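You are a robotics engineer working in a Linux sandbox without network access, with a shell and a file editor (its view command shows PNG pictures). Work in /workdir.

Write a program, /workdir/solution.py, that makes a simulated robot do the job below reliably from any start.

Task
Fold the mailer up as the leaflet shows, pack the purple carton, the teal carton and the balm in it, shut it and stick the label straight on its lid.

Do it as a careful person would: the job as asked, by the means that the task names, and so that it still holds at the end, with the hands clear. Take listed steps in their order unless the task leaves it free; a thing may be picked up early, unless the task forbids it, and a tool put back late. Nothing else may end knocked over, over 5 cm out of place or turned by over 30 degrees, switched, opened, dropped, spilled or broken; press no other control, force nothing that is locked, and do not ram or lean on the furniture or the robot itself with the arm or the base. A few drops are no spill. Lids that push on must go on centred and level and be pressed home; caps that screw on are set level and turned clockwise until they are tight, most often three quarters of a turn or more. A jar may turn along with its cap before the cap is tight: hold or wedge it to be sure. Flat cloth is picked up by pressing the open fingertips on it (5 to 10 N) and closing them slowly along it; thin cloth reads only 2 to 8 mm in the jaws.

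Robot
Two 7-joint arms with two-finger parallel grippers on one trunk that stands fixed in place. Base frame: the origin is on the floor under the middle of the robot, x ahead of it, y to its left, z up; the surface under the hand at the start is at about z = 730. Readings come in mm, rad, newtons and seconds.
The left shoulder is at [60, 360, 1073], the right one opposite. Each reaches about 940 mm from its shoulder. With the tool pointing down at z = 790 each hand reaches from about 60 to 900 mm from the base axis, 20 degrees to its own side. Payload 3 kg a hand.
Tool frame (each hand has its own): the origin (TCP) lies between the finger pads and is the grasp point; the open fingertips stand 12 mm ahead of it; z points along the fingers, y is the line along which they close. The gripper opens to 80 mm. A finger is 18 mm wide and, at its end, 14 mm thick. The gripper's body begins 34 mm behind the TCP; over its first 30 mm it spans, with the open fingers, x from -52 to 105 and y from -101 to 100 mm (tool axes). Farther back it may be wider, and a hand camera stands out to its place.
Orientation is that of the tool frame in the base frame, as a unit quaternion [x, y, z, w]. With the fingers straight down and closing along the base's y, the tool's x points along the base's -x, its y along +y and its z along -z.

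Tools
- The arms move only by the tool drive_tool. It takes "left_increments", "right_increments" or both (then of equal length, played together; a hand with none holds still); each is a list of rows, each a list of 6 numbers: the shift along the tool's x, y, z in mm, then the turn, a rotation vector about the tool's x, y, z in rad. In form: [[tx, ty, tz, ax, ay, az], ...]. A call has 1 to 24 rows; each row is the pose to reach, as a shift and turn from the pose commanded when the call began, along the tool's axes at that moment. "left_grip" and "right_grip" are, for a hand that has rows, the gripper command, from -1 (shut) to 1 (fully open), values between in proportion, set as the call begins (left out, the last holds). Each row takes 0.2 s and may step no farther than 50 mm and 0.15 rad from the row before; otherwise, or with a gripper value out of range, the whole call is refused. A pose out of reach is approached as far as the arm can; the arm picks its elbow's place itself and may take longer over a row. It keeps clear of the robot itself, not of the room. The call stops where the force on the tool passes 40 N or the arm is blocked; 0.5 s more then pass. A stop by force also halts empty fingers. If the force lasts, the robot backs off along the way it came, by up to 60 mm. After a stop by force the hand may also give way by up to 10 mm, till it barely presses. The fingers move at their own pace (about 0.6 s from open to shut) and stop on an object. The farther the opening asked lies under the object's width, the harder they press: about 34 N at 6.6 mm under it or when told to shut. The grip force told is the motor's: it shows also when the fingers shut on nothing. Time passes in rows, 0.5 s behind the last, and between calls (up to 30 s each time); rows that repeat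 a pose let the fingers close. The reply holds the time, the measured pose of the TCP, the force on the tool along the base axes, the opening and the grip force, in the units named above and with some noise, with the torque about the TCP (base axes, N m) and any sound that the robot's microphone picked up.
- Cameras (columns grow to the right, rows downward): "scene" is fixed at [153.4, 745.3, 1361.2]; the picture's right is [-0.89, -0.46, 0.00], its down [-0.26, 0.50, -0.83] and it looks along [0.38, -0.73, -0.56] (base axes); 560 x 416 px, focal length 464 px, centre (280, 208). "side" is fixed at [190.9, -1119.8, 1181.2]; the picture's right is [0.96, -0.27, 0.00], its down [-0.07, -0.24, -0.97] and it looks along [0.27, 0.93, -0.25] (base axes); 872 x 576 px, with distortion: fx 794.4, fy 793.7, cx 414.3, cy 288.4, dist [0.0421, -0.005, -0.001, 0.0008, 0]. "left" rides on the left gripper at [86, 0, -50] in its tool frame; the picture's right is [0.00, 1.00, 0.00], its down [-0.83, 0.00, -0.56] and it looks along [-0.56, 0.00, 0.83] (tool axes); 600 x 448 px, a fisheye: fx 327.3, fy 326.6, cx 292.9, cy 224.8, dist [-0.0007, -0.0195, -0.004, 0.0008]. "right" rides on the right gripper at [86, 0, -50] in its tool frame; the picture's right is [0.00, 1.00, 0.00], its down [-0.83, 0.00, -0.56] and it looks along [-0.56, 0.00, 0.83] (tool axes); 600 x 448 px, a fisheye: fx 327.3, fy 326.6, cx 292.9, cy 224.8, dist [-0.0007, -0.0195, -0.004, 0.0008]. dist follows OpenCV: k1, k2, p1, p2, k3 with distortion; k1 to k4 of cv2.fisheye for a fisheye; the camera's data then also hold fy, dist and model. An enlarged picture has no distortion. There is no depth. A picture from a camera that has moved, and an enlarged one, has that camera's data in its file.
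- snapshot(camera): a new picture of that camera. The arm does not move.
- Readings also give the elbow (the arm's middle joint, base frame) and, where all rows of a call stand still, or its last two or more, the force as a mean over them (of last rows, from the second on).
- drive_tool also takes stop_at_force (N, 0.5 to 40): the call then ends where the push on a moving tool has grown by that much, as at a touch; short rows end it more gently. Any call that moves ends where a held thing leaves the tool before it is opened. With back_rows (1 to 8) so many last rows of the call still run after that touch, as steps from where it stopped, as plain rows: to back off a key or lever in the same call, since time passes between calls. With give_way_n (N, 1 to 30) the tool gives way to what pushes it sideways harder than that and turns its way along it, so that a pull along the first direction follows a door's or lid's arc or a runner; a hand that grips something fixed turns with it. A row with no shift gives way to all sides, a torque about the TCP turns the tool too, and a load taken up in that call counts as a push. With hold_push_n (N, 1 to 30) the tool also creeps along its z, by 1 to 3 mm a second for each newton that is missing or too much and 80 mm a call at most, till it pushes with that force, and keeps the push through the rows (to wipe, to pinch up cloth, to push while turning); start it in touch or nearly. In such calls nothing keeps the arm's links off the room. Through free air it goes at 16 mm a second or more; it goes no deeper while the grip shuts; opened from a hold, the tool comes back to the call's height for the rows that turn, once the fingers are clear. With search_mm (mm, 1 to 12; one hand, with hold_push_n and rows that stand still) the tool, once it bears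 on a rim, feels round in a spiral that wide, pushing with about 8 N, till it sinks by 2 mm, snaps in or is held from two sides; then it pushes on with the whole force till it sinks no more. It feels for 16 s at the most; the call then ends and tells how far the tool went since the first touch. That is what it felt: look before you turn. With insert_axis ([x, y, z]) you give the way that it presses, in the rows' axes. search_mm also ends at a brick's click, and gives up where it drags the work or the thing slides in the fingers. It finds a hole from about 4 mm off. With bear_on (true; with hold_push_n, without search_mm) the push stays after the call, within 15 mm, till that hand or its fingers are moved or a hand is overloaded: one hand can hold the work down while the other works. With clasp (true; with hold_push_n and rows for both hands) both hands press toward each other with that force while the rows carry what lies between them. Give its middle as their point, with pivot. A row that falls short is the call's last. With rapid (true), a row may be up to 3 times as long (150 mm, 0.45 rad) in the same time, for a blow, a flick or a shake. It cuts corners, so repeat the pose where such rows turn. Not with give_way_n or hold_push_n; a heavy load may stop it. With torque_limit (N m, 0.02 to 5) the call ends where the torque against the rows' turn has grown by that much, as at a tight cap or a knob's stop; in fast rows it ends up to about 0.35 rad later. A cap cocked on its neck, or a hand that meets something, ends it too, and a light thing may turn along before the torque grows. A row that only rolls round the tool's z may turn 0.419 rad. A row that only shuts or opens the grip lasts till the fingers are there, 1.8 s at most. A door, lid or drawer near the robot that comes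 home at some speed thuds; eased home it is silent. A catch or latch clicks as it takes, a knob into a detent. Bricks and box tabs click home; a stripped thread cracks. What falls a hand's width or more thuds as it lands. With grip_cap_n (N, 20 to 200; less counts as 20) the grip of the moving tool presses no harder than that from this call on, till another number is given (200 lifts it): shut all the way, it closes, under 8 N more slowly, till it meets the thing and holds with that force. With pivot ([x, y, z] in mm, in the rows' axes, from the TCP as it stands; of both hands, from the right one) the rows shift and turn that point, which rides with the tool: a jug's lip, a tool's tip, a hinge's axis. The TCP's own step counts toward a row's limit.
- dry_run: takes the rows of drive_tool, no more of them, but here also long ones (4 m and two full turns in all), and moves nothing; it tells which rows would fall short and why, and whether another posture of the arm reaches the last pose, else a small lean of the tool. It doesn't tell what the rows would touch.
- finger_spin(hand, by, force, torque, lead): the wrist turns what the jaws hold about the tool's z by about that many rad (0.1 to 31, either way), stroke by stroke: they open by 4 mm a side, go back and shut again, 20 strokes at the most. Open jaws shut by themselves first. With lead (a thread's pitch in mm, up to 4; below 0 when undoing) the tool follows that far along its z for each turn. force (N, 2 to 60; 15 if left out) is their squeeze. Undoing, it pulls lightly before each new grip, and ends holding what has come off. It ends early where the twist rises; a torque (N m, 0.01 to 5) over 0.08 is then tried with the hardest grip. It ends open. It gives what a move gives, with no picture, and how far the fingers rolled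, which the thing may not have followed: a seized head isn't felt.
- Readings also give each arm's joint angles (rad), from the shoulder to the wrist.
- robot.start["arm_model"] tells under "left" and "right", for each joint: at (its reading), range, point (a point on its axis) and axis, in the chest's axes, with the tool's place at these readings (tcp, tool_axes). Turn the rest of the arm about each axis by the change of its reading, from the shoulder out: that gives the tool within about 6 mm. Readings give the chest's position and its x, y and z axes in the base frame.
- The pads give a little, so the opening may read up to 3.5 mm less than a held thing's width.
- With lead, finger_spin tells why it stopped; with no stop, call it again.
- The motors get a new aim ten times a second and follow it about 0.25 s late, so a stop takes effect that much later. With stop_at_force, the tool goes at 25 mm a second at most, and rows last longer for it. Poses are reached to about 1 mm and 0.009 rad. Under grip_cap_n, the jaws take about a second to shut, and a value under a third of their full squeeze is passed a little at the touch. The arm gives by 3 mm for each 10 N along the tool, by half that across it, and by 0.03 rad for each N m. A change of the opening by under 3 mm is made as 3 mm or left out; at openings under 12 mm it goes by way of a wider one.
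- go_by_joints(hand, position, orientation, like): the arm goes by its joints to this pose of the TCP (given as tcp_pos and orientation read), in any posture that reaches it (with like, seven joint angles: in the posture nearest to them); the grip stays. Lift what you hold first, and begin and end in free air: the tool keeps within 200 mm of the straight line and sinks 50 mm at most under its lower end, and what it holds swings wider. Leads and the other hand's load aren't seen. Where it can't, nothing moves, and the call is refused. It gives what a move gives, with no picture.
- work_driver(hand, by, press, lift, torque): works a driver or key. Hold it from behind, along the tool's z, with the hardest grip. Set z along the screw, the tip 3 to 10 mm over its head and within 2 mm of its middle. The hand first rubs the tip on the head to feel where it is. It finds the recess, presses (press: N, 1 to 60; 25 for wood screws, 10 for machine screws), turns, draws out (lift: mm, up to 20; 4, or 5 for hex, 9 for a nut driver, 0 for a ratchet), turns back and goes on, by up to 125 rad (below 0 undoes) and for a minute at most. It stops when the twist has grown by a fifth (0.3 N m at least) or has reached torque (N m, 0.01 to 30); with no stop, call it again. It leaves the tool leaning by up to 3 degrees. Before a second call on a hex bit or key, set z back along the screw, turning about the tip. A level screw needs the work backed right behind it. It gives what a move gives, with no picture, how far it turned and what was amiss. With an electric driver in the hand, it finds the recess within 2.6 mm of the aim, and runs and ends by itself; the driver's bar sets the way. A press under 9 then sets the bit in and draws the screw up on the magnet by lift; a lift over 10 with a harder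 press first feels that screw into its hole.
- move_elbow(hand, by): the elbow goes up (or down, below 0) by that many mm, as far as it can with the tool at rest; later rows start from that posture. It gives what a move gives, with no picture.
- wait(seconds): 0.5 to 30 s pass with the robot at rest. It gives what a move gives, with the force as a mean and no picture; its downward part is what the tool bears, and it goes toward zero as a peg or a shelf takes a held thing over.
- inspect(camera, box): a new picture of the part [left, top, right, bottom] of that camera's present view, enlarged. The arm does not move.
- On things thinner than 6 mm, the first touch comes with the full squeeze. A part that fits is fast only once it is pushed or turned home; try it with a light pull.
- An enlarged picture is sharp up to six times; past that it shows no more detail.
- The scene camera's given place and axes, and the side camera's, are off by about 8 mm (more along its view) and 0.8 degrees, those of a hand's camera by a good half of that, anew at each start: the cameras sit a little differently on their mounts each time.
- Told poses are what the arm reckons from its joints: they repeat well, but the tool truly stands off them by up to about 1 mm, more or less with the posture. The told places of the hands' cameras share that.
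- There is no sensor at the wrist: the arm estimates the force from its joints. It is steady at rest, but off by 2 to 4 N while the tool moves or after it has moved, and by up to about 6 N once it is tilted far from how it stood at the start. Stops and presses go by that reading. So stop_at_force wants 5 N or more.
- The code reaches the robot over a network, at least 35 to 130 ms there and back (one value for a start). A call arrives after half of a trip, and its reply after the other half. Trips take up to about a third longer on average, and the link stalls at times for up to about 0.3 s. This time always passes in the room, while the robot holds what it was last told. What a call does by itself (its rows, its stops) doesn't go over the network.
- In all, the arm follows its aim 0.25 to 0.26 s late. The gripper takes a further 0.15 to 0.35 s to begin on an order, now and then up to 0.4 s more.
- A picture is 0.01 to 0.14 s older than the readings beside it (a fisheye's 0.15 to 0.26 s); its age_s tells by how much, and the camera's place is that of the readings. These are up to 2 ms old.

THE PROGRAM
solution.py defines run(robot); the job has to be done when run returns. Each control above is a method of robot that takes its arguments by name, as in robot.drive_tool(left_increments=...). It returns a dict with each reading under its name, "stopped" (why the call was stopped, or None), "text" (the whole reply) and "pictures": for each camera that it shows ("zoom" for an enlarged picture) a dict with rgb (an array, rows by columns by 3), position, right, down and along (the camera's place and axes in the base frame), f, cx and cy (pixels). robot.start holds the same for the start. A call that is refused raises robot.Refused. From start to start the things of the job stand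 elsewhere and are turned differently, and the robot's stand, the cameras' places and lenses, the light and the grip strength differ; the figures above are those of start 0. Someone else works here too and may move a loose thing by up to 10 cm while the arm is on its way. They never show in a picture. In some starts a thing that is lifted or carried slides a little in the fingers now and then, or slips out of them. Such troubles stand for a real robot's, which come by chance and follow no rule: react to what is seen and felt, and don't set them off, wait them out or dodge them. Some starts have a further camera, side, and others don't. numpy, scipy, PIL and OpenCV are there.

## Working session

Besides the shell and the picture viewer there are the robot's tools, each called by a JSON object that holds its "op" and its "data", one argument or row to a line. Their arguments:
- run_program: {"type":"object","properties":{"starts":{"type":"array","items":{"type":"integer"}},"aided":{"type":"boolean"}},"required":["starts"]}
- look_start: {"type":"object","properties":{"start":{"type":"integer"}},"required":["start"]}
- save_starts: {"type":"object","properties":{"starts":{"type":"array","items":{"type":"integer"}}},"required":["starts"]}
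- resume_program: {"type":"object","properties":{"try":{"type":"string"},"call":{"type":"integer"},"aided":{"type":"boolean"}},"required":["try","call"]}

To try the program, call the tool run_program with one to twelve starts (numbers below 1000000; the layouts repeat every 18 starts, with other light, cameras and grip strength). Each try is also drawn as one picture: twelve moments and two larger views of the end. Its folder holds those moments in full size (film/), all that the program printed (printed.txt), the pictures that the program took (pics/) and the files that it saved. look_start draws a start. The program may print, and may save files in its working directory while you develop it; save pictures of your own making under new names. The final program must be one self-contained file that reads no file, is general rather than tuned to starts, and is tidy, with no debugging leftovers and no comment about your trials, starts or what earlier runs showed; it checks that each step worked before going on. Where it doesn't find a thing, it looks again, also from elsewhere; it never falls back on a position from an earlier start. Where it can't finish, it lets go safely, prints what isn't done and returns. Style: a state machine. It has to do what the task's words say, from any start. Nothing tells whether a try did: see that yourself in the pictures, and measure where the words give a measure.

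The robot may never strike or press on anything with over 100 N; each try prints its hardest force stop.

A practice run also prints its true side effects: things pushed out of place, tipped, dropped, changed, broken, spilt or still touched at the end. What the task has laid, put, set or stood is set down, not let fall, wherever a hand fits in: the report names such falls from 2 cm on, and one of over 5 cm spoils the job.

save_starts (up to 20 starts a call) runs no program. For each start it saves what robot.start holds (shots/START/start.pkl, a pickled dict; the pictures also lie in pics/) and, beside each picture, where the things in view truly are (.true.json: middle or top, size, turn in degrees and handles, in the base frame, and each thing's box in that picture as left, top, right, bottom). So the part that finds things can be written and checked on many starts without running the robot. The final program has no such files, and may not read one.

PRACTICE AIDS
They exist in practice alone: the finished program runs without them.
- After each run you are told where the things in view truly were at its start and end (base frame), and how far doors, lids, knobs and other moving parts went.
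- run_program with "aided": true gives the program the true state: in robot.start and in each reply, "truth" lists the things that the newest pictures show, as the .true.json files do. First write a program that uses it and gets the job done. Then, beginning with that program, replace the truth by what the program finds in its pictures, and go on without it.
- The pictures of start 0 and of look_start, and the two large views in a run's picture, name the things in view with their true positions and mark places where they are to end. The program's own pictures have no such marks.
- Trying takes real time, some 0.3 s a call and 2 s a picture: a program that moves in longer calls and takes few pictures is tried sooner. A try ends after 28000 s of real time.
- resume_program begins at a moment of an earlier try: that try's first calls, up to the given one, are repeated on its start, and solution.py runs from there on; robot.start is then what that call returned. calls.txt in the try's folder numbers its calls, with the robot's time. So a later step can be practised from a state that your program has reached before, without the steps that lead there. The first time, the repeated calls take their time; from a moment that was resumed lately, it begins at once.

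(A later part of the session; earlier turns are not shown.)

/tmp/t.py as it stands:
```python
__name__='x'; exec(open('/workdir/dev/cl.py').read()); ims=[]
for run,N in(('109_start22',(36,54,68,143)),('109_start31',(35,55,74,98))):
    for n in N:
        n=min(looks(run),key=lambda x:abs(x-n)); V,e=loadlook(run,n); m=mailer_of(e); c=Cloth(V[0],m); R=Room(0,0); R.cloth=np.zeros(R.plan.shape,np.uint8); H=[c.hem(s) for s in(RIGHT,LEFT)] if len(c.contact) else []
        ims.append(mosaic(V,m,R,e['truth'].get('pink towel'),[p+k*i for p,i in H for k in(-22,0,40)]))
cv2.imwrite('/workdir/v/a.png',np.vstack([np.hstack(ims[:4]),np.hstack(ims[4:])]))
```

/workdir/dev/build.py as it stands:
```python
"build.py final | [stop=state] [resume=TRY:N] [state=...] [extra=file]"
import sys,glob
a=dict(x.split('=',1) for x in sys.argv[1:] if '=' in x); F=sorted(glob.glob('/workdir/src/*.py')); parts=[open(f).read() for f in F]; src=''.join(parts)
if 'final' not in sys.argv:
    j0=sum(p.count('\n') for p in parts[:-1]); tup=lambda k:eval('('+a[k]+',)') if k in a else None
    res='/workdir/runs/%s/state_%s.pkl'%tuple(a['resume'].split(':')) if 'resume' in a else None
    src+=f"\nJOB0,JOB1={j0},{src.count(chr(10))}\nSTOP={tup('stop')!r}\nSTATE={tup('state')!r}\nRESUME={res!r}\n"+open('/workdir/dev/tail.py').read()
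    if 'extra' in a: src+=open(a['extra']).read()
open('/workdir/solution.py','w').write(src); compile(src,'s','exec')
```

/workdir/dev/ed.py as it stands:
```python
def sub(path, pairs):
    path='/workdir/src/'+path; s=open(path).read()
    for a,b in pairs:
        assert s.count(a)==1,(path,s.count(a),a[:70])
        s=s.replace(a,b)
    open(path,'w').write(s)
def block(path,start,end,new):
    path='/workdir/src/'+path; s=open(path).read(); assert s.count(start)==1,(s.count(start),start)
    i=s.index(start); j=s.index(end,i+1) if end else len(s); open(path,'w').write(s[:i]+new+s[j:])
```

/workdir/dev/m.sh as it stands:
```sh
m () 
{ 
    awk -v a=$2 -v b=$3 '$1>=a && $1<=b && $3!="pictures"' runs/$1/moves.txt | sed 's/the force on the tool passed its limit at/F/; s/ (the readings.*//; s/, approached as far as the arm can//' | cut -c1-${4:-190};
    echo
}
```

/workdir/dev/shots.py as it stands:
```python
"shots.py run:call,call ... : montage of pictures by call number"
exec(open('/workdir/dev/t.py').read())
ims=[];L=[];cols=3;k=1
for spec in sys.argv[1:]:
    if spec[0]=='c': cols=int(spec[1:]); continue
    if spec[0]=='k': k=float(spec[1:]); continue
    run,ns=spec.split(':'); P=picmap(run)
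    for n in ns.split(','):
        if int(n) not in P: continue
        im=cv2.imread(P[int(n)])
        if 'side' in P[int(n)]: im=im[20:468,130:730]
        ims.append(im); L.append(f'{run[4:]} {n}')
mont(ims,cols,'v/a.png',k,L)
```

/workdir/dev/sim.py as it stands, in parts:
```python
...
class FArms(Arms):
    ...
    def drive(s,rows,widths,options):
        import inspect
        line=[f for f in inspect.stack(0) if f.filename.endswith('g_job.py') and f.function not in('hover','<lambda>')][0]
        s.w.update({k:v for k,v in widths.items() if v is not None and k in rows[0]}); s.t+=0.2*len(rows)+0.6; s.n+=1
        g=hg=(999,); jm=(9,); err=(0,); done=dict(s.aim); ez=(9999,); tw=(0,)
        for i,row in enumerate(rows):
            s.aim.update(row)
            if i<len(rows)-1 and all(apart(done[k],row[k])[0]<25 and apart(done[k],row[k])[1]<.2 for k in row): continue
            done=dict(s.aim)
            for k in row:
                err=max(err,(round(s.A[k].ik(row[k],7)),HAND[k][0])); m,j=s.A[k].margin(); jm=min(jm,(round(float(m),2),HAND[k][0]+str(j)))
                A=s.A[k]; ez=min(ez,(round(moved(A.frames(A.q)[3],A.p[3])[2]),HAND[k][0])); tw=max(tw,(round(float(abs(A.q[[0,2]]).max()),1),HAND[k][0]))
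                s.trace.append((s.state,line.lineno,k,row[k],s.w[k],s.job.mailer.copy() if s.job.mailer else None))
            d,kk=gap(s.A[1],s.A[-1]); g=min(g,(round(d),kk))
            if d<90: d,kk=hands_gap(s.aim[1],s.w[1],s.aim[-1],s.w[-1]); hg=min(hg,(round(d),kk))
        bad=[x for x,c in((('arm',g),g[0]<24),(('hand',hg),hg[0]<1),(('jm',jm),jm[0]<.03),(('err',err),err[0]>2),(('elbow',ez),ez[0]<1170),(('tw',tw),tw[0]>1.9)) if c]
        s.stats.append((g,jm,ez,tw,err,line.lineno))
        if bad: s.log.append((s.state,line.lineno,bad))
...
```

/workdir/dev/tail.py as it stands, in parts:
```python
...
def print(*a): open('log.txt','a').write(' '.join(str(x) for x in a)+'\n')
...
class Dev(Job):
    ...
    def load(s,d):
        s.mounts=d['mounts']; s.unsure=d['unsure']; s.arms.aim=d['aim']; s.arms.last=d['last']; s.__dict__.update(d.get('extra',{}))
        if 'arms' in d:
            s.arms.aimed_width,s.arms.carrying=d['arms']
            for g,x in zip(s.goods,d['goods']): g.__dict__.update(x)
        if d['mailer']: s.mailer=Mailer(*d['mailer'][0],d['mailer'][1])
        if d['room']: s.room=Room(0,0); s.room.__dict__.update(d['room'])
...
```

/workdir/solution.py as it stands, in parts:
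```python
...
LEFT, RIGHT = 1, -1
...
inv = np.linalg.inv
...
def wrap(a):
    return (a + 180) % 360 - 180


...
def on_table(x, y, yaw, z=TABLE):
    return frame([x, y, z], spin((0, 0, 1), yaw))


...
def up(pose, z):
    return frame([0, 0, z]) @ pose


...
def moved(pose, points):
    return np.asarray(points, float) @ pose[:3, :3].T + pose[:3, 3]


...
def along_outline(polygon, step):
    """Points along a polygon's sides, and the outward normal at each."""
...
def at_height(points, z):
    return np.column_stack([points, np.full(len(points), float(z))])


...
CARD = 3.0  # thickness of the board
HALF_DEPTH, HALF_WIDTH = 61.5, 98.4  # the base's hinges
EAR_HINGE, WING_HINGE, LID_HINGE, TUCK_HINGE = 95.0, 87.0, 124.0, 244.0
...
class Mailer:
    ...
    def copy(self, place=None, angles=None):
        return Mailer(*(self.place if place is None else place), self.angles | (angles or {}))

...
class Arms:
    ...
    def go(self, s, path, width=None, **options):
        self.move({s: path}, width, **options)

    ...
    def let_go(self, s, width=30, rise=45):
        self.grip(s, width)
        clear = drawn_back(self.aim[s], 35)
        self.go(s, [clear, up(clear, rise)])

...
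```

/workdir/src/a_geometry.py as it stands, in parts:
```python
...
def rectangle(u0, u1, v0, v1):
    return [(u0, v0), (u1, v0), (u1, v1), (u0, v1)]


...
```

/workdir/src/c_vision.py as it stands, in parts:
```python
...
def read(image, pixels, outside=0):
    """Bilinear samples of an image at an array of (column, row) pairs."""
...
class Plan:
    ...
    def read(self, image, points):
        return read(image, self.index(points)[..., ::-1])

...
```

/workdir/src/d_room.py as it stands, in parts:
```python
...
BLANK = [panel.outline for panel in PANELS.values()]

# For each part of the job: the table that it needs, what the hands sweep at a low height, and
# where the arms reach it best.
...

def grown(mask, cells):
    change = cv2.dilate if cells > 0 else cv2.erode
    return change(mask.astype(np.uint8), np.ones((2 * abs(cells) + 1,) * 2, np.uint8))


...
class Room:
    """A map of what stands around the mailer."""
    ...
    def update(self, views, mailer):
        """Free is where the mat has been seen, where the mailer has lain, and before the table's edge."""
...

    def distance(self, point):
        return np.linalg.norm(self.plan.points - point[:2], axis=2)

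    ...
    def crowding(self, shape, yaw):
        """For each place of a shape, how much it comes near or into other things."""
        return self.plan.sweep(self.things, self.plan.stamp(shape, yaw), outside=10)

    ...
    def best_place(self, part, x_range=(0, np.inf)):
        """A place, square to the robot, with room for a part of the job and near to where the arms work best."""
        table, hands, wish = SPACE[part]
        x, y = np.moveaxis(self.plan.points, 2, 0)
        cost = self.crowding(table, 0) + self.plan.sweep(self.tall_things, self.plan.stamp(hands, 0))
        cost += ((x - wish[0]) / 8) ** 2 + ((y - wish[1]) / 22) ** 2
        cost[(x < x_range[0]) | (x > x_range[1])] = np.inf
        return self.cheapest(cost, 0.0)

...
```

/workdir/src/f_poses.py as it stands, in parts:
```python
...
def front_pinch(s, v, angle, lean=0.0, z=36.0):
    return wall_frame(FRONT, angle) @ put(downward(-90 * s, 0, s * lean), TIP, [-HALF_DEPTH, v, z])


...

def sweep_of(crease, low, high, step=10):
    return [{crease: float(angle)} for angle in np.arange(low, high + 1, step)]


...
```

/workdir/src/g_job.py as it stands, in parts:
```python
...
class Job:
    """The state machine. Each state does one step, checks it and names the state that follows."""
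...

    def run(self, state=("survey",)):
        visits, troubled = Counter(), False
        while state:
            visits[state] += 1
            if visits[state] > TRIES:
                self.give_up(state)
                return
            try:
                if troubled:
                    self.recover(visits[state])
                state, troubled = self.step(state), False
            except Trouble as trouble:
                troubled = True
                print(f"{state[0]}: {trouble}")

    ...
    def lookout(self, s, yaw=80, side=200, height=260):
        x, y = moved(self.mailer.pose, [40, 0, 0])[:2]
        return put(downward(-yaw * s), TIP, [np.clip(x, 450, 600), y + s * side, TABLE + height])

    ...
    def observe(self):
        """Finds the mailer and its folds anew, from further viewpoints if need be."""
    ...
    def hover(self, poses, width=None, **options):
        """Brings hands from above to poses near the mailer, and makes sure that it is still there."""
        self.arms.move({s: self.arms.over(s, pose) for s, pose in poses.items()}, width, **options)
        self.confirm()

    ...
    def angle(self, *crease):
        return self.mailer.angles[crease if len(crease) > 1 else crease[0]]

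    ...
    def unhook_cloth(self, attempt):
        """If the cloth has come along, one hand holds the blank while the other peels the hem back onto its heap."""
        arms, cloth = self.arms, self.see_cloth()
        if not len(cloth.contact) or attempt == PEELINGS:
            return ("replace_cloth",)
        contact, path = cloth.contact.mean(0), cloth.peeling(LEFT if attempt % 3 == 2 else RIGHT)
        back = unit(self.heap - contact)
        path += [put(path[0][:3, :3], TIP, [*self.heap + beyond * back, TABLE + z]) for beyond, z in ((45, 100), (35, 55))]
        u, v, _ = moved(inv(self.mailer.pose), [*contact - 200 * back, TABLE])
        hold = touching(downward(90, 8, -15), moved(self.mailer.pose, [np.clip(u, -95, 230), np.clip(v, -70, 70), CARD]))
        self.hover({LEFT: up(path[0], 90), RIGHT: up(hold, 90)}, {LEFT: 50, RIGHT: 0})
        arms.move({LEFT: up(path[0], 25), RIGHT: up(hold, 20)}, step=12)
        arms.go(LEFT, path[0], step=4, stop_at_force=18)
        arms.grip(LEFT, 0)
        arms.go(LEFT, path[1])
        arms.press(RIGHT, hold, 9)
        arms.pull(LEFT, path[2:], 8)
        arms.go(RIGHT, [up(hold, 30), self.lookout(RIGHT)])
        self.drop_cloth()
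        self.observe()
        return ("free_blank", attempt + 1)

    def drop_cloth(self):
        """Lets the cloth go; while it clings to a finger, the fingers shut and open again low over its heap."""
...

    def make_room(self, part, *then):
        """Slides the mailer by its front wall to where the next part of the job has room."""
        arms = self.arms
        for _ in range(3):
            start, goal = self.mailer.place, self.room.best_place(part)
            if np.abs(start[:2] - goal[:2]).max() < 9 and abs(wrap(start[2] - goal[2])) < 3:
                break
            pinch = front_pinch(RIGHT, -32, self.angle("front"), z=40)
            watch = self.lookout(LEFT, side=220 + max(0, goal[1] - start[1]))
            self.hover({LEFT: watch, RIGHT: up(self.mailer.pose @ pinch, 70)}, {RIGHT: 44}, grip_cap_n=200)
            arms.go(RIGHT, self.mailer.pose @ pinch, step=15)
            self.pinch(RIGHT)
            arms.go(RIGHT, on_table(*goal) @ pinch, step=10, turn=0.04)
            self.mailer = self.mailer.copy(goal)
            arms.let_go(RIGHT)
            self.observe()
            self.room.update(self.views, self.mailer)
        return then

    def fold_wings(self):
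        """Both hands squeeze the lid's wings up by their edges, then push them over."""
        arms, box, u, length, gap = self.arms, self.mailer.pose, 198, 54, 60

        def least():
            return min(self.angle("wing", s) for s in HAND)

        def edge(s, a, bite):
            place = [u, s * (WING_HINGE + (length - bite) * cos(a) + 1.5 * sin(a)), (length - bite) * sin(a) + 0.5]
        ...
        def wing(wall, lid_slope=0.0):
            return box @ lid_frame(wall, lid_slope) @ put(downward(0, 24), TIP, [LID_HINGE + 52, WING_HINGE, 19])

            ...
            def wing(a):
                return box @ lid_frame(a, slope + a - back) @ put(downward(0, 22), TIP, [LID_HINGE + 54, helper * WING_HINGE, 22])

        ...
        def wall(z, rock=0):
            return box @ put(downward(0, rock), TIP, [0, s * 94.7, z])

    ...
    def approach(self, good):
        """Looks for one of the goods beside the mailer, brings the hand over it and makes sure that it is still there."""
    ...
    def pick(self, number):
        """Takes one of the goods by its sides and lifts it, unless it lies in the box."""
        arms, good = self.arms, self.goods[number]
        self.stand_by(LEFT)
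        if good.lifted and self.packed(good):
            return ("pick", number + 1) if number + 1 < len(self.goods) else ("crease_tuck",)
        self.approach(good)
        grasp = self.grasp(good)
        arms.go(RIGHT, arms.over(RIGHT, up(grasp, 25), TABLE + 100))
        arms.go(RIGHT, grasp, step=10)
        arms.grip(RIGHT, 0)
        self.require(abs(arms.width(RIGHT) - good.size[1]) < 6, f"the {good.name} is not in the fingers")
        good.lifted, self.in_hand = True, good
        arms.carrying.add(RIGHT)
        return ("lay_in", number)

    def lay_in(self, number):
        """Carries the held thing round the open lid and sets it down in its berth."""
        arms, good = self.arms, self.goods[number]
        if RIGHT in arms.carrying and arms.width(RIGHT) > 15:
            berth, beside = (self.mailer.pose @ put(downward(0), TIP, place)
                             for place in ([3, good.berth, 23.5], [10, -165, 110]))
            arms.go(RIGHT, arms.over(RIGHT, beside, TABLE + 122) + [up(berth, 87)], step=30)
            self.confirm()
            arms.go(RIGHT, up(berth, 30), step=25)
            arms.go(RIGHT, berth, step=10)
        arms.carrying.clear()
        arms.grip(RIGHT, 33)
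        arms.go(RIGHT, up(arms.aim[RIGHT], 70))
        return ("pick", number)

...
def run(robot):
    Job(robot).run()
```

View /workdir/v/a.png

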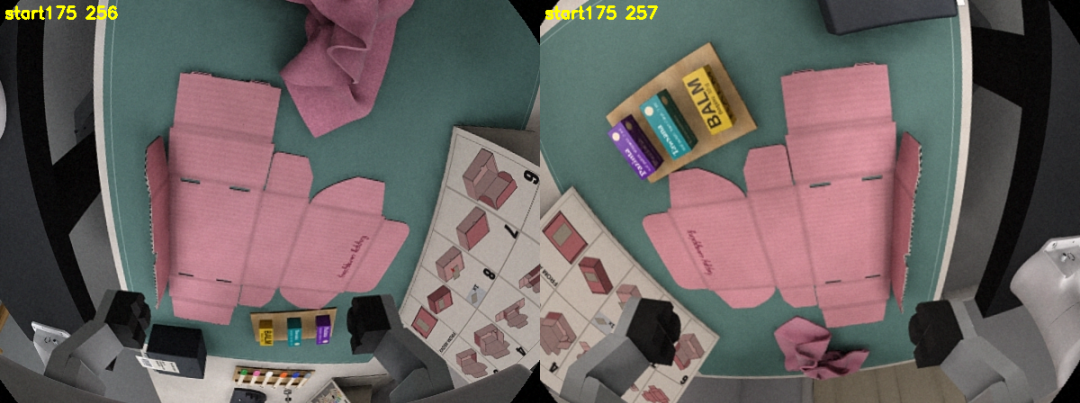

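```bash
cd /workdir; python - <<'E'
exec(open('/workdir/dev/ed.py').read())
block('d_room.py','# For each part of the job:','def grown','''# For each part of the job: the table that the mailer needs, where fingertips reach down to the table
# beside it, what the hands sweep at a low height, and where the arms reach it best.
SPACE = {
    "front": (BLANK, [], [rectangle(-130, 190, -170, 190)], (470, 135)),
    "lid": (BLANK, [rectangle(183, 213, 141, 168), rectangle(183, 213, -168, -141)],
            [rectangle(95, 300, -190, 190), rectangle(180, 220, -268, 268)], (470, 125)),
    "sides": ([rectangle(-63, 63, -232, 232), rectangle(-63, 252, -92, 92)], [],
              [rectangle(-105, 105, -248, 248), rectangle(100, 190, -180, 180)], (478, 125)),
    "shutting": ([rectangle(-65, 240, -100, 100), rectangle(240, 290, 0, 80)], [],
                 [rectangle(-195, 240, -130, 100), rectangle(60, 235, -230, -100)], (460, 115)),
}


''')
sub('d_room.py',[("table, hands, wish = SPACE[part]","table, tips, hands, wish = SPACE[part]"),
("        cost += ((x - wish[0]) / 8)","        cost += sum(TIPW * self.crowding([tip], 0) for tip in tips)\n        cost += ((x - wish[0]) / 8)")])
E
python dev/build.py final; cat > /tmp/bp.py <<'E'
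exec(open('/workdir/dev/t.py').read())
import pickle,glob
for d in sorted(glob.glob('runs/119*')+glob.glob('runs/10[0-4]*')+glob.glob('runs/09[0-9]*')):
    for f in glob.glob(d+'/state_*.pkl'):
        s=pickle.load(open(f,'rb'))
        if s['state'] and s['state'][:2]==('make_room','lid'):
            r=Room(0,0); r.__dict__.update(s['room']); o=d[5:]
            for TIPW in(0,5,20):
                p=r.best_place('lid'); g=[-8*np.log(max(1e-9,max(r.plan.read(r.things.astype(np.float32),np.array([[p[0]+u,p[1]+k*168] for u in(185,198,211)]))))) for k in(1,-1)]
                o+=f' | {p[:2]} gaps {g[0]:.0f} {g[1]:.0f} crowd {r.plan.read(r.crowding(BLANK,0).astype(np.float32),p[None,:2])[0]:.0f}'
            print(o); break
E
python /tmp/bp.py
```

```text
097_start10 | [470. 225.] gaps 114 7 crowd 4 | [475. 240.] gaps 103 22 crowd 2 | [480. 245.] gaps 100 28 crowd 3
097_start16 | [470.  85.] gaps 97 95 crowd 0 | [470.  85.] gaps 97 95 crowd 0 | [470.  85.] gaps 97 95 crowd 0
097_start2 | [470. 145.] gaps 91 68 crowd 2 | [470. 145.] gaps 91 68 crowd 2 | [470. 145.] gaps 91 68 crowd 2
097_start3 | [475.  40.] gaps 77 37 crowd 1 | [475.  45.] gaps 73 42 crowd 1 | [475.  45.] gaps 73 42 crowd 1
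097_start5 | [455.  90.] gaps 113 55 crowd 6 | [455.  90.] gaps 113 55 crowd 6 | [455.  95.] gaps 108 59 crowd 6
097_start6 | [435. 125.] gaps 91 12 crowd 13 | [430. 145.] gaps 100 32 crowd 9 | [430. 150.] gaps 100 37 crowd 10
097_start8 | [450. 150.] gaps 84 87 crowd 8 | [450. 150.] gaps 84 87 crowd 8 | [450. 150.] gaps 84 87 crowd 8
097_start9 | [465. 190.] gaps 118 28 crowd 6 | [465. 190.] gaps 118 28 crowd 6 | [465. 195.] gaps 114 30 crowd 6
119_start163 | [455.  65.] gaps 94 112 crowd 7 | [455.  65.] gaps 94 112 crowd 7 | [455.  65.] gaps 94 112 crowd 7
119_start164 | [470. 145.] gaps 90 68 crowd 2 | [470. 145.] gaps 90 68 crowd 2 | [470. 145.] gaps 90 68 crowd 2
119_start166 | [460. 170.] gaps 87 -10 crowd 5 | [460. 200.] gaps 81 22 crowd 4 | [455. 215.] gaps 83 37 crowd 3
119_start169 | [470. 155.] gaps 95 12 crowd 6 | [465. 165.] gaps 84 22 crowd 5 | [460. 170.] gaps 78 27 crowd 6
119_start173 | [450. 130.] gaps 114 67 crowd 4 | [450. 130.] gaps 114 67 crowd 4 | [450. 130.] gaps 114 67 crowd 4
119_start175 | [465. 180.] gaps 102 2 crowd 3 | [465. 215.] gaps 83 22 crowd 1 | [460. 225.] gaps 72 33 crowd 1
119_start176 | [465. 230.] gaps 94 64 crowd 7 | [465. 230.] gaps 94 64 crowd 7 | [465. 230.] gaps 94 64 crowd 7
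119_start179 | [470. 180.] gaps 111 27 crowd 3 | [470. 185.] gaps 106 32 crowd 2 | [470. 190.] gaps 101 37 crowd 3
```

```bash
cd /workdir; . dev/m.sh; m 119_start163 249 256 130; echo; m 119_start179 245 250 130; echo; m 119_start176 259 267 130; echo; m 119_start173 88 94 130; grep -h 'crease_side 470' runs/119*/moves.txt | cut -c1-70
```

```text
249 417 crease_side 469  L[-62 -45 29] F[1 -1 1] w39.8
250 418 crease_side 470  L[-62 -45 18] F[0 0 0] w39.8 stopped in row 2 (left hand): F 40 N
251 419 crease_side 470  L[-62 -45 18] F[0 1 3] w39.8
252 420 crease_side 471  L[-62 -45 18] F[1 1 2] w2.9
253 425 crease_side 473  L[-61 89 146] F[1 -2 4] w2.9
254 432 crease_side 474 
255 434 crease_side 475  L[-61 -46 20] F[-1 2 8] w2.9
256 436 crease_side 476  L[-61 -46 20] F[1 -1 0] w30.0


245 436 roll_side 500  L[-62 66 39] F[-1 0 1] w2.9
246 436 roll_side 501  L[-62 66 38] F[0 0 5] w2.9
247 438 roll_side 503  R[1 -202 84] F[-1 0 0] w0.0 stopped in row 7 (right hand): F 40 N
248 439 roll_side 503  L[-62 67 38] F[-2 2 8] w2.9
249 441 roll_side 503  R[0 -190 90] F[-1 -1 1] w0.0
250 444 roll_side 503  R[-1 -112 120] F[-1 -1 0] w0.0


259 438 crease_side 469  L[-62 -45 29] F[0 0 2] w40.0
260 439 crease_side 470  L[-62 -45 19] F[0 0 3] w40.0
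261 440 crease_side 471  L[-62 -45 19] F[0 -1 3] w2.9
262 445 crease_side 473  L[-62 88 144] F[1 0 0] w2.3 q[-2.05, 1.48, 1.15, 2.59, -0.32, 0.93, -1.82]
263 452 crease_side 474 
264 454 crease_side 475  L[-58 -42 43] F[1 0 1] w2.9 stopped in row 10 (left hand): F 48 N
265 457 crease_side 475  L[-60 -45 25] F[2 4 26] w2.9
266 458 crease_side 476  L[-60 -45 25] F[-1 -1 1] w29.9
267 460 crease_side 476  L[-64 -45 115] F[0 0 2] w29.9


88 114 unhook_cloth 237  L[77 231 26] F[1 0 -1] w4.5
89 115 unhook_cloth 237  L[76 240 32] F[-2 1 2] w4.5
90 116 unhook_cloth 237  L[75 248 38] F[-1 -3 0] w4.5
91 118 unhook_cloth 237  L[74 255 40] F[0 1 1] w4.2 stopped in row 2 (right hand): F 40 N
92 119 unhook_cloth 237  R[-5 32 5] F[0 4 16] w0.0
93 120 unhook_cloth 237  L[75 259 40] F[-2 -4 -1] w4.5
94 121 unhook_cloth 237  L[76 272 44] F[-1 1 1] w4.5

225 370 crease_side 470  L[-62 45 18] F[1 0 6] w40.0
250 418 crease_side 470  L[-62 -45 18] F[0 0 0] w39.8 stopped in row 2
251 419 crease_side 470  L[-62 -45 18] F[0 1 3] w39.8
204 329 crease_side 470  L[-63 45 18] F[-3 0 2] w39.5
228 379 crease_side 470  L[-62 -46 18] F[-2 0 2] w39.7 stopped in row 
229 380 crease_side 470  L[-62 -45 19] F[-2 0 4] w39.7
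352 531 crease_side 470  L[-62 45 18] F[0 2 5] w39.4
376 582 crease_side 470  L[-62 -46 19] F[-1 1 4] w40.0
207 355 crease_side 470  L[-62 45 18] F[-1 1 2] w39.9 stopped in row 2
208 356 crease_side 470  L[-62 45 18] F[-1 1 4] w39.9
232 408 crease_side 470  L[-63 -45 18] F[-1 0 5] w39.9
395 592 crease_side 470  L[-62 45 18] F[0 3 7] w39.9
419 642 crease_side 470  L[-62 -45 18] F[-1 3 5] w39.9
235 386 crease_side 470  L[-61 46 18] F[0 0 6] w39.6
260 439 crease_side 470  L[-62 -45 19] F[0 0 3] w40.0
292 497 crease_side 470  L[-62 -45 18] F[-1 0 6] w40.0
210 362 crease_side 470  L[-63 45 18] F[-1 -1 6] w39.8
228 400 crease_side 470  L[-62 -46 18] F[-1 1 4] w40.1
```

```bash
cd /workdir; sed -n '/make_room sides fold_ears/,/roll_side 1/p' runs/119_start176/log.txt | cut -c1-150;  python dev/shots.py 119_start176:257,258,272,273 c2 k.8; ls runs/119_start176/pics | sed -n '/^2[5-7]/p' | grep png | tr '\n' ' '
```

```text
[154 234s/312] make_room sides fold_ears -1
   see 167 [484.4 254.3 0.1] s0.96 d0.4 err[0.4 -0.7 0.1]
[167 248s/331] fold_ears -1
   see 198 [483.6 254.0 0.3] s0.95 d0.4 err[0.6 -0.0 0.3] rfe=82/81 rbe=80/82
[198 309s/437] fold_ears 1
   see 228 [483.3 252.4 -0.1] s0.96 d0.4 err[1.3 -0.6 -0.1] lfe=80/81 lbe=80/82
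[228 374s/568] crease_side -1
   see 245 [484.1 251.7 -0.3] s0.96 d0.4 err[0.1 -0.3 -0.3] ro=38/39
[245 410s/624] crease_side 1
   see 257 [484.1 251.8 -0.3] s0.94 d0.4 err[0.1 -0.2 -0.3]
   ! 264 crease_side 475 stopped in row 10 (left hand): the force on the tool passed its limit at 48 N (the readings are from after the stop); the com
   see 271 [487.1 249.8 -0.2] s0.97 d0.4 err[0.1 -0.2 -0.2] lo=22
   shot 273
crease_side: a side flap stays flat
   see 277 [487.2 250.0 -0.3] s0.98 d0.4 err[0.2 0.0 -0.3]
[277 468s/720] crease_side 1
   see 289 [486.9 250.1 -0.2] s0.98 d0.4 err[-0.1 0.1 -0.2]
   see 302 [488.9 250.1 0.0] s0.97 d0.4 err[0.9 0.1 0.0] lo=39/39
[302 521s/793] make_room sides roll_side -1
[302 521s/793] roll_side -1
   ! 327 seat 544 heard: click, click
   see 336 [482.4 247.9 0.7] s0.96 d0.4 err[1.4 -1.1 -0.3] ro=91/90 rt=85/89 ri=95/90
[336 578s/919] roll_side 1
264_left.png 265_right.png 270_left.png 271_right.png 
```

View /workdir/v/a.png

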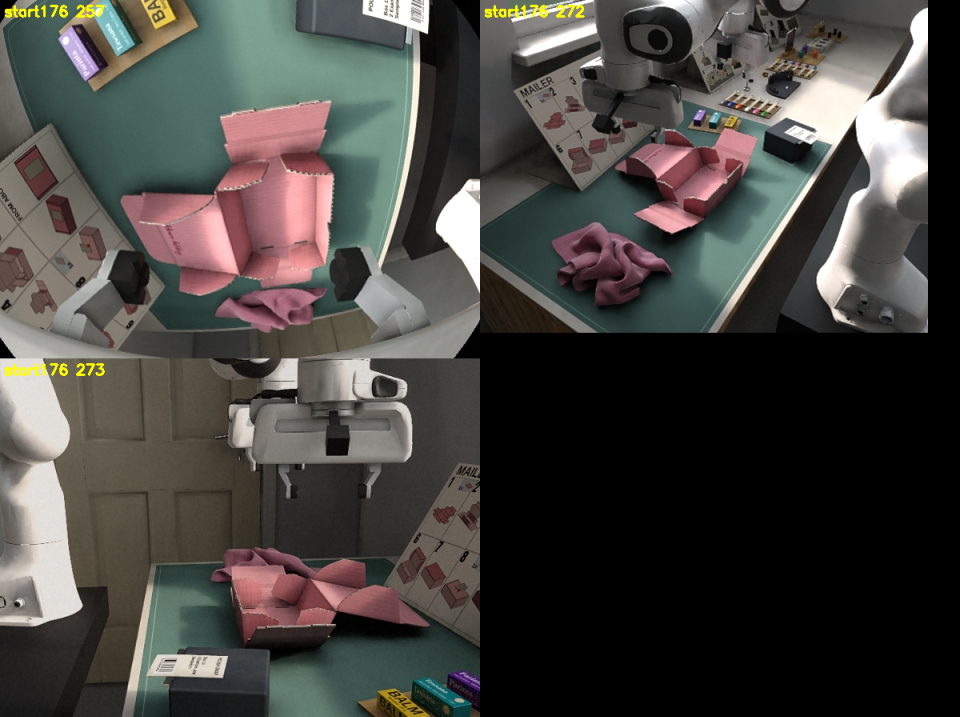

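```bash
cd /workdir; grep -l 'lay_in' runs/*/log.txt | wc -l; grep -H 'left the tool\|packed.*False\|has been moved\|is not found\|not in the fingers' runs/0[89]*/log.txt runs/1*/log.txt | grep -v 'mailer is not found' | cut -c6-150 | head -40; grep -h 'packed.*True' runs/119*/log.txt runs/09[7-9]*/log.txt runs/10[0-4]*/log.txt| sed 's/.*True (array(//' | awk '{printf "%s; ", $0}' | cut -c1-2500
```

```text
24
080_start4/log.txt:   ! 165 fold_wings 306 stopped in row 5 (left hand): the held thing left the tool; the commanded pose is now the measured one
080_start4/log.txt:fold_wings: the arm was stopped: stopped in row 5 (left hand): the held thing left the tool; the commanded pose is now the mea
080_start4/log.txt:   ! 184 fold_wings 306 stopped in row 6 (left hand): the held thing left the tool; the commanded pose is now the measured one
080_start4/log.txt:fold_wings: the arm was stopped: stopped in row 6 (left hand): the held thing left the tool; the commanded pose is now the mea
089_start5/log.txt:   ! 370 lay_in 558 stopped in row 4 (right hand): the held thing left the tool; the commanded pose is now the measured one
089_start5/log.txt:lay_in: the arm was stopped: stopped in row 4 (right hand): the held thing left the tool; the commanded pose is now the measur
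089_start5/log.txt:   packed purple carton False 0.00 (array([91.1, -298.1, 19.0]), 80.0, 0)
097_start10/log.txt:pick: the balm is not in the fingers
097_start5/log.txt:   ! 233 crease_side 430 stopped in row 16 (left hand): the held thing left the tool; the commanded pose is now the measured o
097_start5/log.txt:crease_side: the arm was stopped: stopped in row 16 (left hand): the held thing left the tool; the commanded pose is now the m
118_start119/log.txt:   ! 93 unhook_cloth 237 stopped in row 2 (left hand): the held thing left the tool; the commanded pose is now the measured 
118_start119/log.txt:unhook_cloth: the arm was stopped: stopped in row 2 (left hand): the held thing left the tool; the commanded pose is now the
119_start163/log.txt:   ! 389 lay_in 599 heard: thud stopped in row 17 (right hand): the held thing left the tool; the commanded pose is now the 
119_start163/log.txt:lay_in: the arm was stopped: stopped in row 17 (right hand): the held thing left the tool; the commanded pose is now the mea
119_start163/log.txt:   packed balm False (array([19.2, -175.8, 11.0]), 4.0, 0)
[2.5, -42.4, 16.0]), 0.0, 0); [1.5, -1.4, 16.0]), 0.0, 0); [2.2, 43.2, 14.0]), 0.0, 0); [0.9, -43.4, 16.0]), -179.0, 0); [1.1, -0.4, 16.0]), -180.0, 0); [-0.7, 42.6, 14.0]), -180.0, 0); [4.5, -44.2, 16.0]), 180.0, 0); [4.3, -1.2, 16.0]), 180.0, 0); [3.2, 41.8, 14.0]), 179.0, 0); [1.2, -42.6, 16.0]), 0.0, 0); [1.4, 0.4, 16.0]), 1.0, 0); [-0.4, 43.4, 14.0]), 0.0, 0); [2.6, -43.4, 16.0]), -180.0, 0); [2.3, -0.4, 16.0]), 180.0, 0); [1.2, 42.3, 14.0]), 180.0, 0); [2.0, -43.6, 16.0]), 180.0, 0); [1.9, -0.6, 16.0]), 179.0, 0); [0.8, 42.4, 14.0]), 180.0, 0); [2.0, -43.2, 16.0]), -180.0, 0); [2.2, -1.9, 16.0]), -180.0, 0); [3.5, 41.6, 14.0]), -180.0, 0); [2.0, -43.0, 16.0]), 180.0, 0); [1.9, -1.0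, 16.0]), 180.0, 0); [-0.2, 43.1, 14.0]), -180.0, 0); [2.6, -42.2, 16.0]), 180.0, 0); [2.4, -1.9, 16.0]), -180.0, 0); [3.1, 42.1, 14.0]), 180.0, 0); [1.2, -42.2, 16.0]), -180.0, 0); [1.0, -0.6, 16.0]), 180.0, 0); [1.0, 43.4, 14.0]), -180.0, 0); [2.7, -42.6, 16.0]), 0.0, 0); [2.8, -0.6, 16.0]), 0.0, 0); [1.9, 42.4, 14.0]), 0.0, 0); [3.0, -42.2, 16.0]), 0.0, 0); [3.0, 0.8, 16.0]), 0.0, 0); [2.6, 46.2, 14.0]), 0.0, 0); [0.4, -43.2, 16.0]), 180.0, 0); [1.2, -0.2, 16.0]), 180.0, 0); [2.0, 43.9, 14.0]), 180.0, 0); [3.9, -43.7, 16.0]), 180.0, 0); [3.7, -0.7, 16.0]), -180.0, 0); [2.5, 43.2, 14.0]), 180.0, 0); [3.4, -44.0, 16.0]), -180.0, 0); [3.7, 1.3, 16.0]), -179.0, 0); [2.9, 43.3, 14.0]), -180.0, 0); 
```

```bash
cd /workdir; python - <<'E'
exec(open('/workdir/dev/ed.py').read())
sub('d_room.py',[("sum(TIPW * self.crowding([tip], 0) for tip in tips)","4 * sum(self.crowding([tip], 0) for tip in tips)"),
("    def distance(self, point):","""    def forget_under(self, cloth):
        \"\"\"What a cloth covers now is no longer free.\"\"\"
        bare = cloth.plan.read(cloth.patch, self.plan.points) < 0.5
        self.mat, self.lain = self.mat & bare, self.lain & bare

    def distance(self, point):""")])
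sub('g_job.py',[("""            self.drop_cloth()
        return ("slide_to_edge",)""","""            self.drop_cloth()
        self.room.forget_under(cloth)
        self.observe()
        self.room.update(self.views, self.mailer)
        return ("slide_to_edge",)"""),
('def run(self, state=("survey",)):','def run(self, state):'),("Job(robot).run()",'Job(robot).run(("survey",))'),
("""            return ("pick", number + 1) if number + 1 < len(self.goods) else ("crease_tuck",)
        self.approach(good)
        grasp = self.grasp(good)
""","""            return ("pick", number + 1) if good is not self.goods[-1] else ("make_room", "shutting", "crease_tuck")
        self.approach(good)
        grasp = self.grasp(good)
        overlap = overlap_with_box(inv(self.mailer.pose) @ grasp)
        if 0 < overlap < 130:
            self.slide_box(self.mailer.place + (0, overlap + 10, 0))
            return ("pick", number)
"""),
("arms.go(RIGHT, berth, step=10)","arms.go(RIGHT, berth, step=10, stop_at_force=12)")])
block('g_job.py','    def make_room(self, part, *then):','    def fold_wings','''    def make_room(self, part, *then):
        """Takes the mailer to where the next part of the job has room."""
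        for _ in range(3):
            start, goal = self.mailer.place, self.room.best_place(part)
            if np.abs(start[:2] - goal[:2]).max() < 9 and abs(wrap(start[2] - goal[2])) < 3:
                break
            self.slide_box(goal)
        return then

    def slide_box(self, goal):
        """Slides the mailer by its front wall."""
        arms, box, pinch = self.arms, self.mailer.pose, front_pinch(RIGHT, -32, self.angle("front"), z=40)
        watch = self.lookout(LEFT, side=220 + max(0, goal[1] - box[1, 3]))
        self.hover({LEFT: watch, RIGHT: up(box @ pinch, 70)}, {RIGHT: 44}, grip_cap_n=200)
        arms.go(RIGHT, box @ pinch, step=15)
        self.pinch(RIGHT)
        arms.go(RIGHT, on_table(*goal) @ pinch, step=10, turn=0.04)
        self.mailer = self.mailer.copy(goal)
        arms.let_go(RIGHT)
        self.observe()
        self.room.update(self.views, self.mailer)

''')
sub('f_poses.py',[("def sweep_of(",'''def overlap_with_box(pose):
    """How far the body of a hand, low on the right of the open box, reaches over its wall or its lid's wing."""
    outlines = rectangle(-31, 31, -102, 102), rectangle(-52, 105, -22, 22)
    u, v, _ = moved(pose, at_height(np.vstack([along_outline(outline, 10)[0] for outline in outlines]), 0)).T
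    over = v + np.where(u < HALF_DEPTH, HALF_WIDTH, WING_HINGE) + CARD
    return over[(u > -HALF_DEPTH) & (u < 3 * HALF_DEPTH)].max(initial=0)


def sweep_of(''')])
E
python dev/build.py final; awk 'length>120{print FILENAME":"FNR": "$0}' src/*.py; python - <<'E'
import ast,re
src=open('/workdir/solution.py').read(); t=ast.parse(src)
names=set()
for n in ast.walk(t):
    if isinstance(n,(ast.FunctionDef,ast.ClassDef)): names.add(n.name)
    if isinstance(n,ast.Name) and isinstance(n.ctx,ast.Store): names.add(n.id)
    if isinstance(n,ast.Attribute) and isinstance(n.ctx,ast.Store): names.add(n.attr)
print([n for n in names if len(re.findall(r'\b'+n+r'\b',src))<2])
for f in ast.walk(t):
    if isinstance(f,ast.FunctionDef):
        st={n.id for n in ast.walk(f) if isinstance(n,ast.Name) and isinstance(n.ctx,ast.Store)}|{a.arg for a in f.args.args}
        ld={n.id for n in ast.walk(f) if isinstance(n,ast.Name) and isinstance(n.ctx,ast.Load)}
        if st-ld-{'_'}: print(f.name,st-ld-{'_'})
E
```

```text
src/c_vision.py:83:             boxes = hand_boxes(width) + [(-52, 105, -22, 22, -85, -42), (-50, 50, -50, 50, -290, -100)] * (side != self.side)
src/c_vision.py:105:                 cv2.fillPoly(mask, [np.round(self.project(moved(pose, at_height(ring, z))) * 8).astype(np.int32)], 1, shift=3)
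src/c_vision.py:210:                 columns.append(turning(pose[:3, :3] @ panel.axis, moved(pose, panel.hinge)) * [n in carried for n in names])
src/f_poses.py:22:     return about((0, -1, 0), (HALF_DEPTH, 0, CARD / 2), back) @ about((0, -1, 0), (LID_HINGE, 0, CARD / 2), slope - back)
src/f_poses.py:43:     return LID_AXIS + 120 * lid_way(opening) + distance * lid_way(opening - fold) + outside * lid_way(opening - fold + 90)
src/g_job.py:228:         path += [put(path[0][:3, :3], TIP, [*self.heap + beyond * back, TABLE + z]) for beyond, z in ((45, 100), (35, 55))]
src/g_job.py:230:         hold = touching(downward(90, 8, -15), moved(self.mailer.pose, [np.clip(u, -95, 230), np.clip(v, -70, 70), CARD]))
src/g_job.py:367:             place = [u, s * (WING_HINGE + radius * cos(a) + 1.5 * sin(a)), max(1, 1.5 + radius * sin(a) - 1.5 * cos(a) - lower)]
src/g_job.py:386:         arms.both(lambda s: [push(s, a, length - bite) for a, bite in ((5, 1), (15, 2), (30, 2), (45, 1), (60, 0), (75, 0))]
src/g_job.py:389:         arms.both(lambda s: [push(s, a, 42, 0) for a in (160, 140, 120, 100, 80)] + [up(push(s, 80, 42, 0), 40)], step=16)
src/g_job.py:500:                 return box @ lid_frame(a, slope + a - back) @ put(downward(0, 22), TIP, [LID_HINGE + 54, helper * WING_HINGE, 22])
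src/g_job.py:508:             self.expect(side_shapes(s)[-1] | {"back": 88, "front": 88, ("ear", s, FRONT): 90, ("ear", s, BACK): 90}, side_shapes(s))
src/g_job.py:509:             arms.go(s, [finger(*p, 1) for p in ((39, 0, 50, 0, 0), (55, 2, 50, 0, 4), (70, 6, 51, 0, 8), (85, 12, 52, 0, 12))], step=8)
src/g_job.py:561:         """Looks for one of the goods beside the mailer, brings the hand over it and makes sure that it is still there."""
src/g_job.py:654:         arms.go(LEFT, [far((248, 45), 28), ramp(183, 28), ramp(170, 30), ramp(160, 34), ramp(150, 38), pinch(131, 0)], step=12)
src/g_job.py:692:             arms.go(LEFT, [behind(*p) for p in path if p[0] < start] + [hooked(101, 102, 40), hooked(90, 102, 40)], step=10)
src/g_job.py:742:             arms.go(LEFT, arms.over(LEFT, put(downward(seen[2] - 90), TIP, [seen[0] + 30, seen[1] + 30, TABLE + 210])), 40)
src/g_job.py:743:             found = find_label(self.pictures([LEFT]), Plan(seen[0] - 200, seen[0] + 200, seen[1] - 200, seen[1] + 200, 3))
['crease_doubt', 'surface', 'rims']
sweep {'self'}
grasp {'self'}
```

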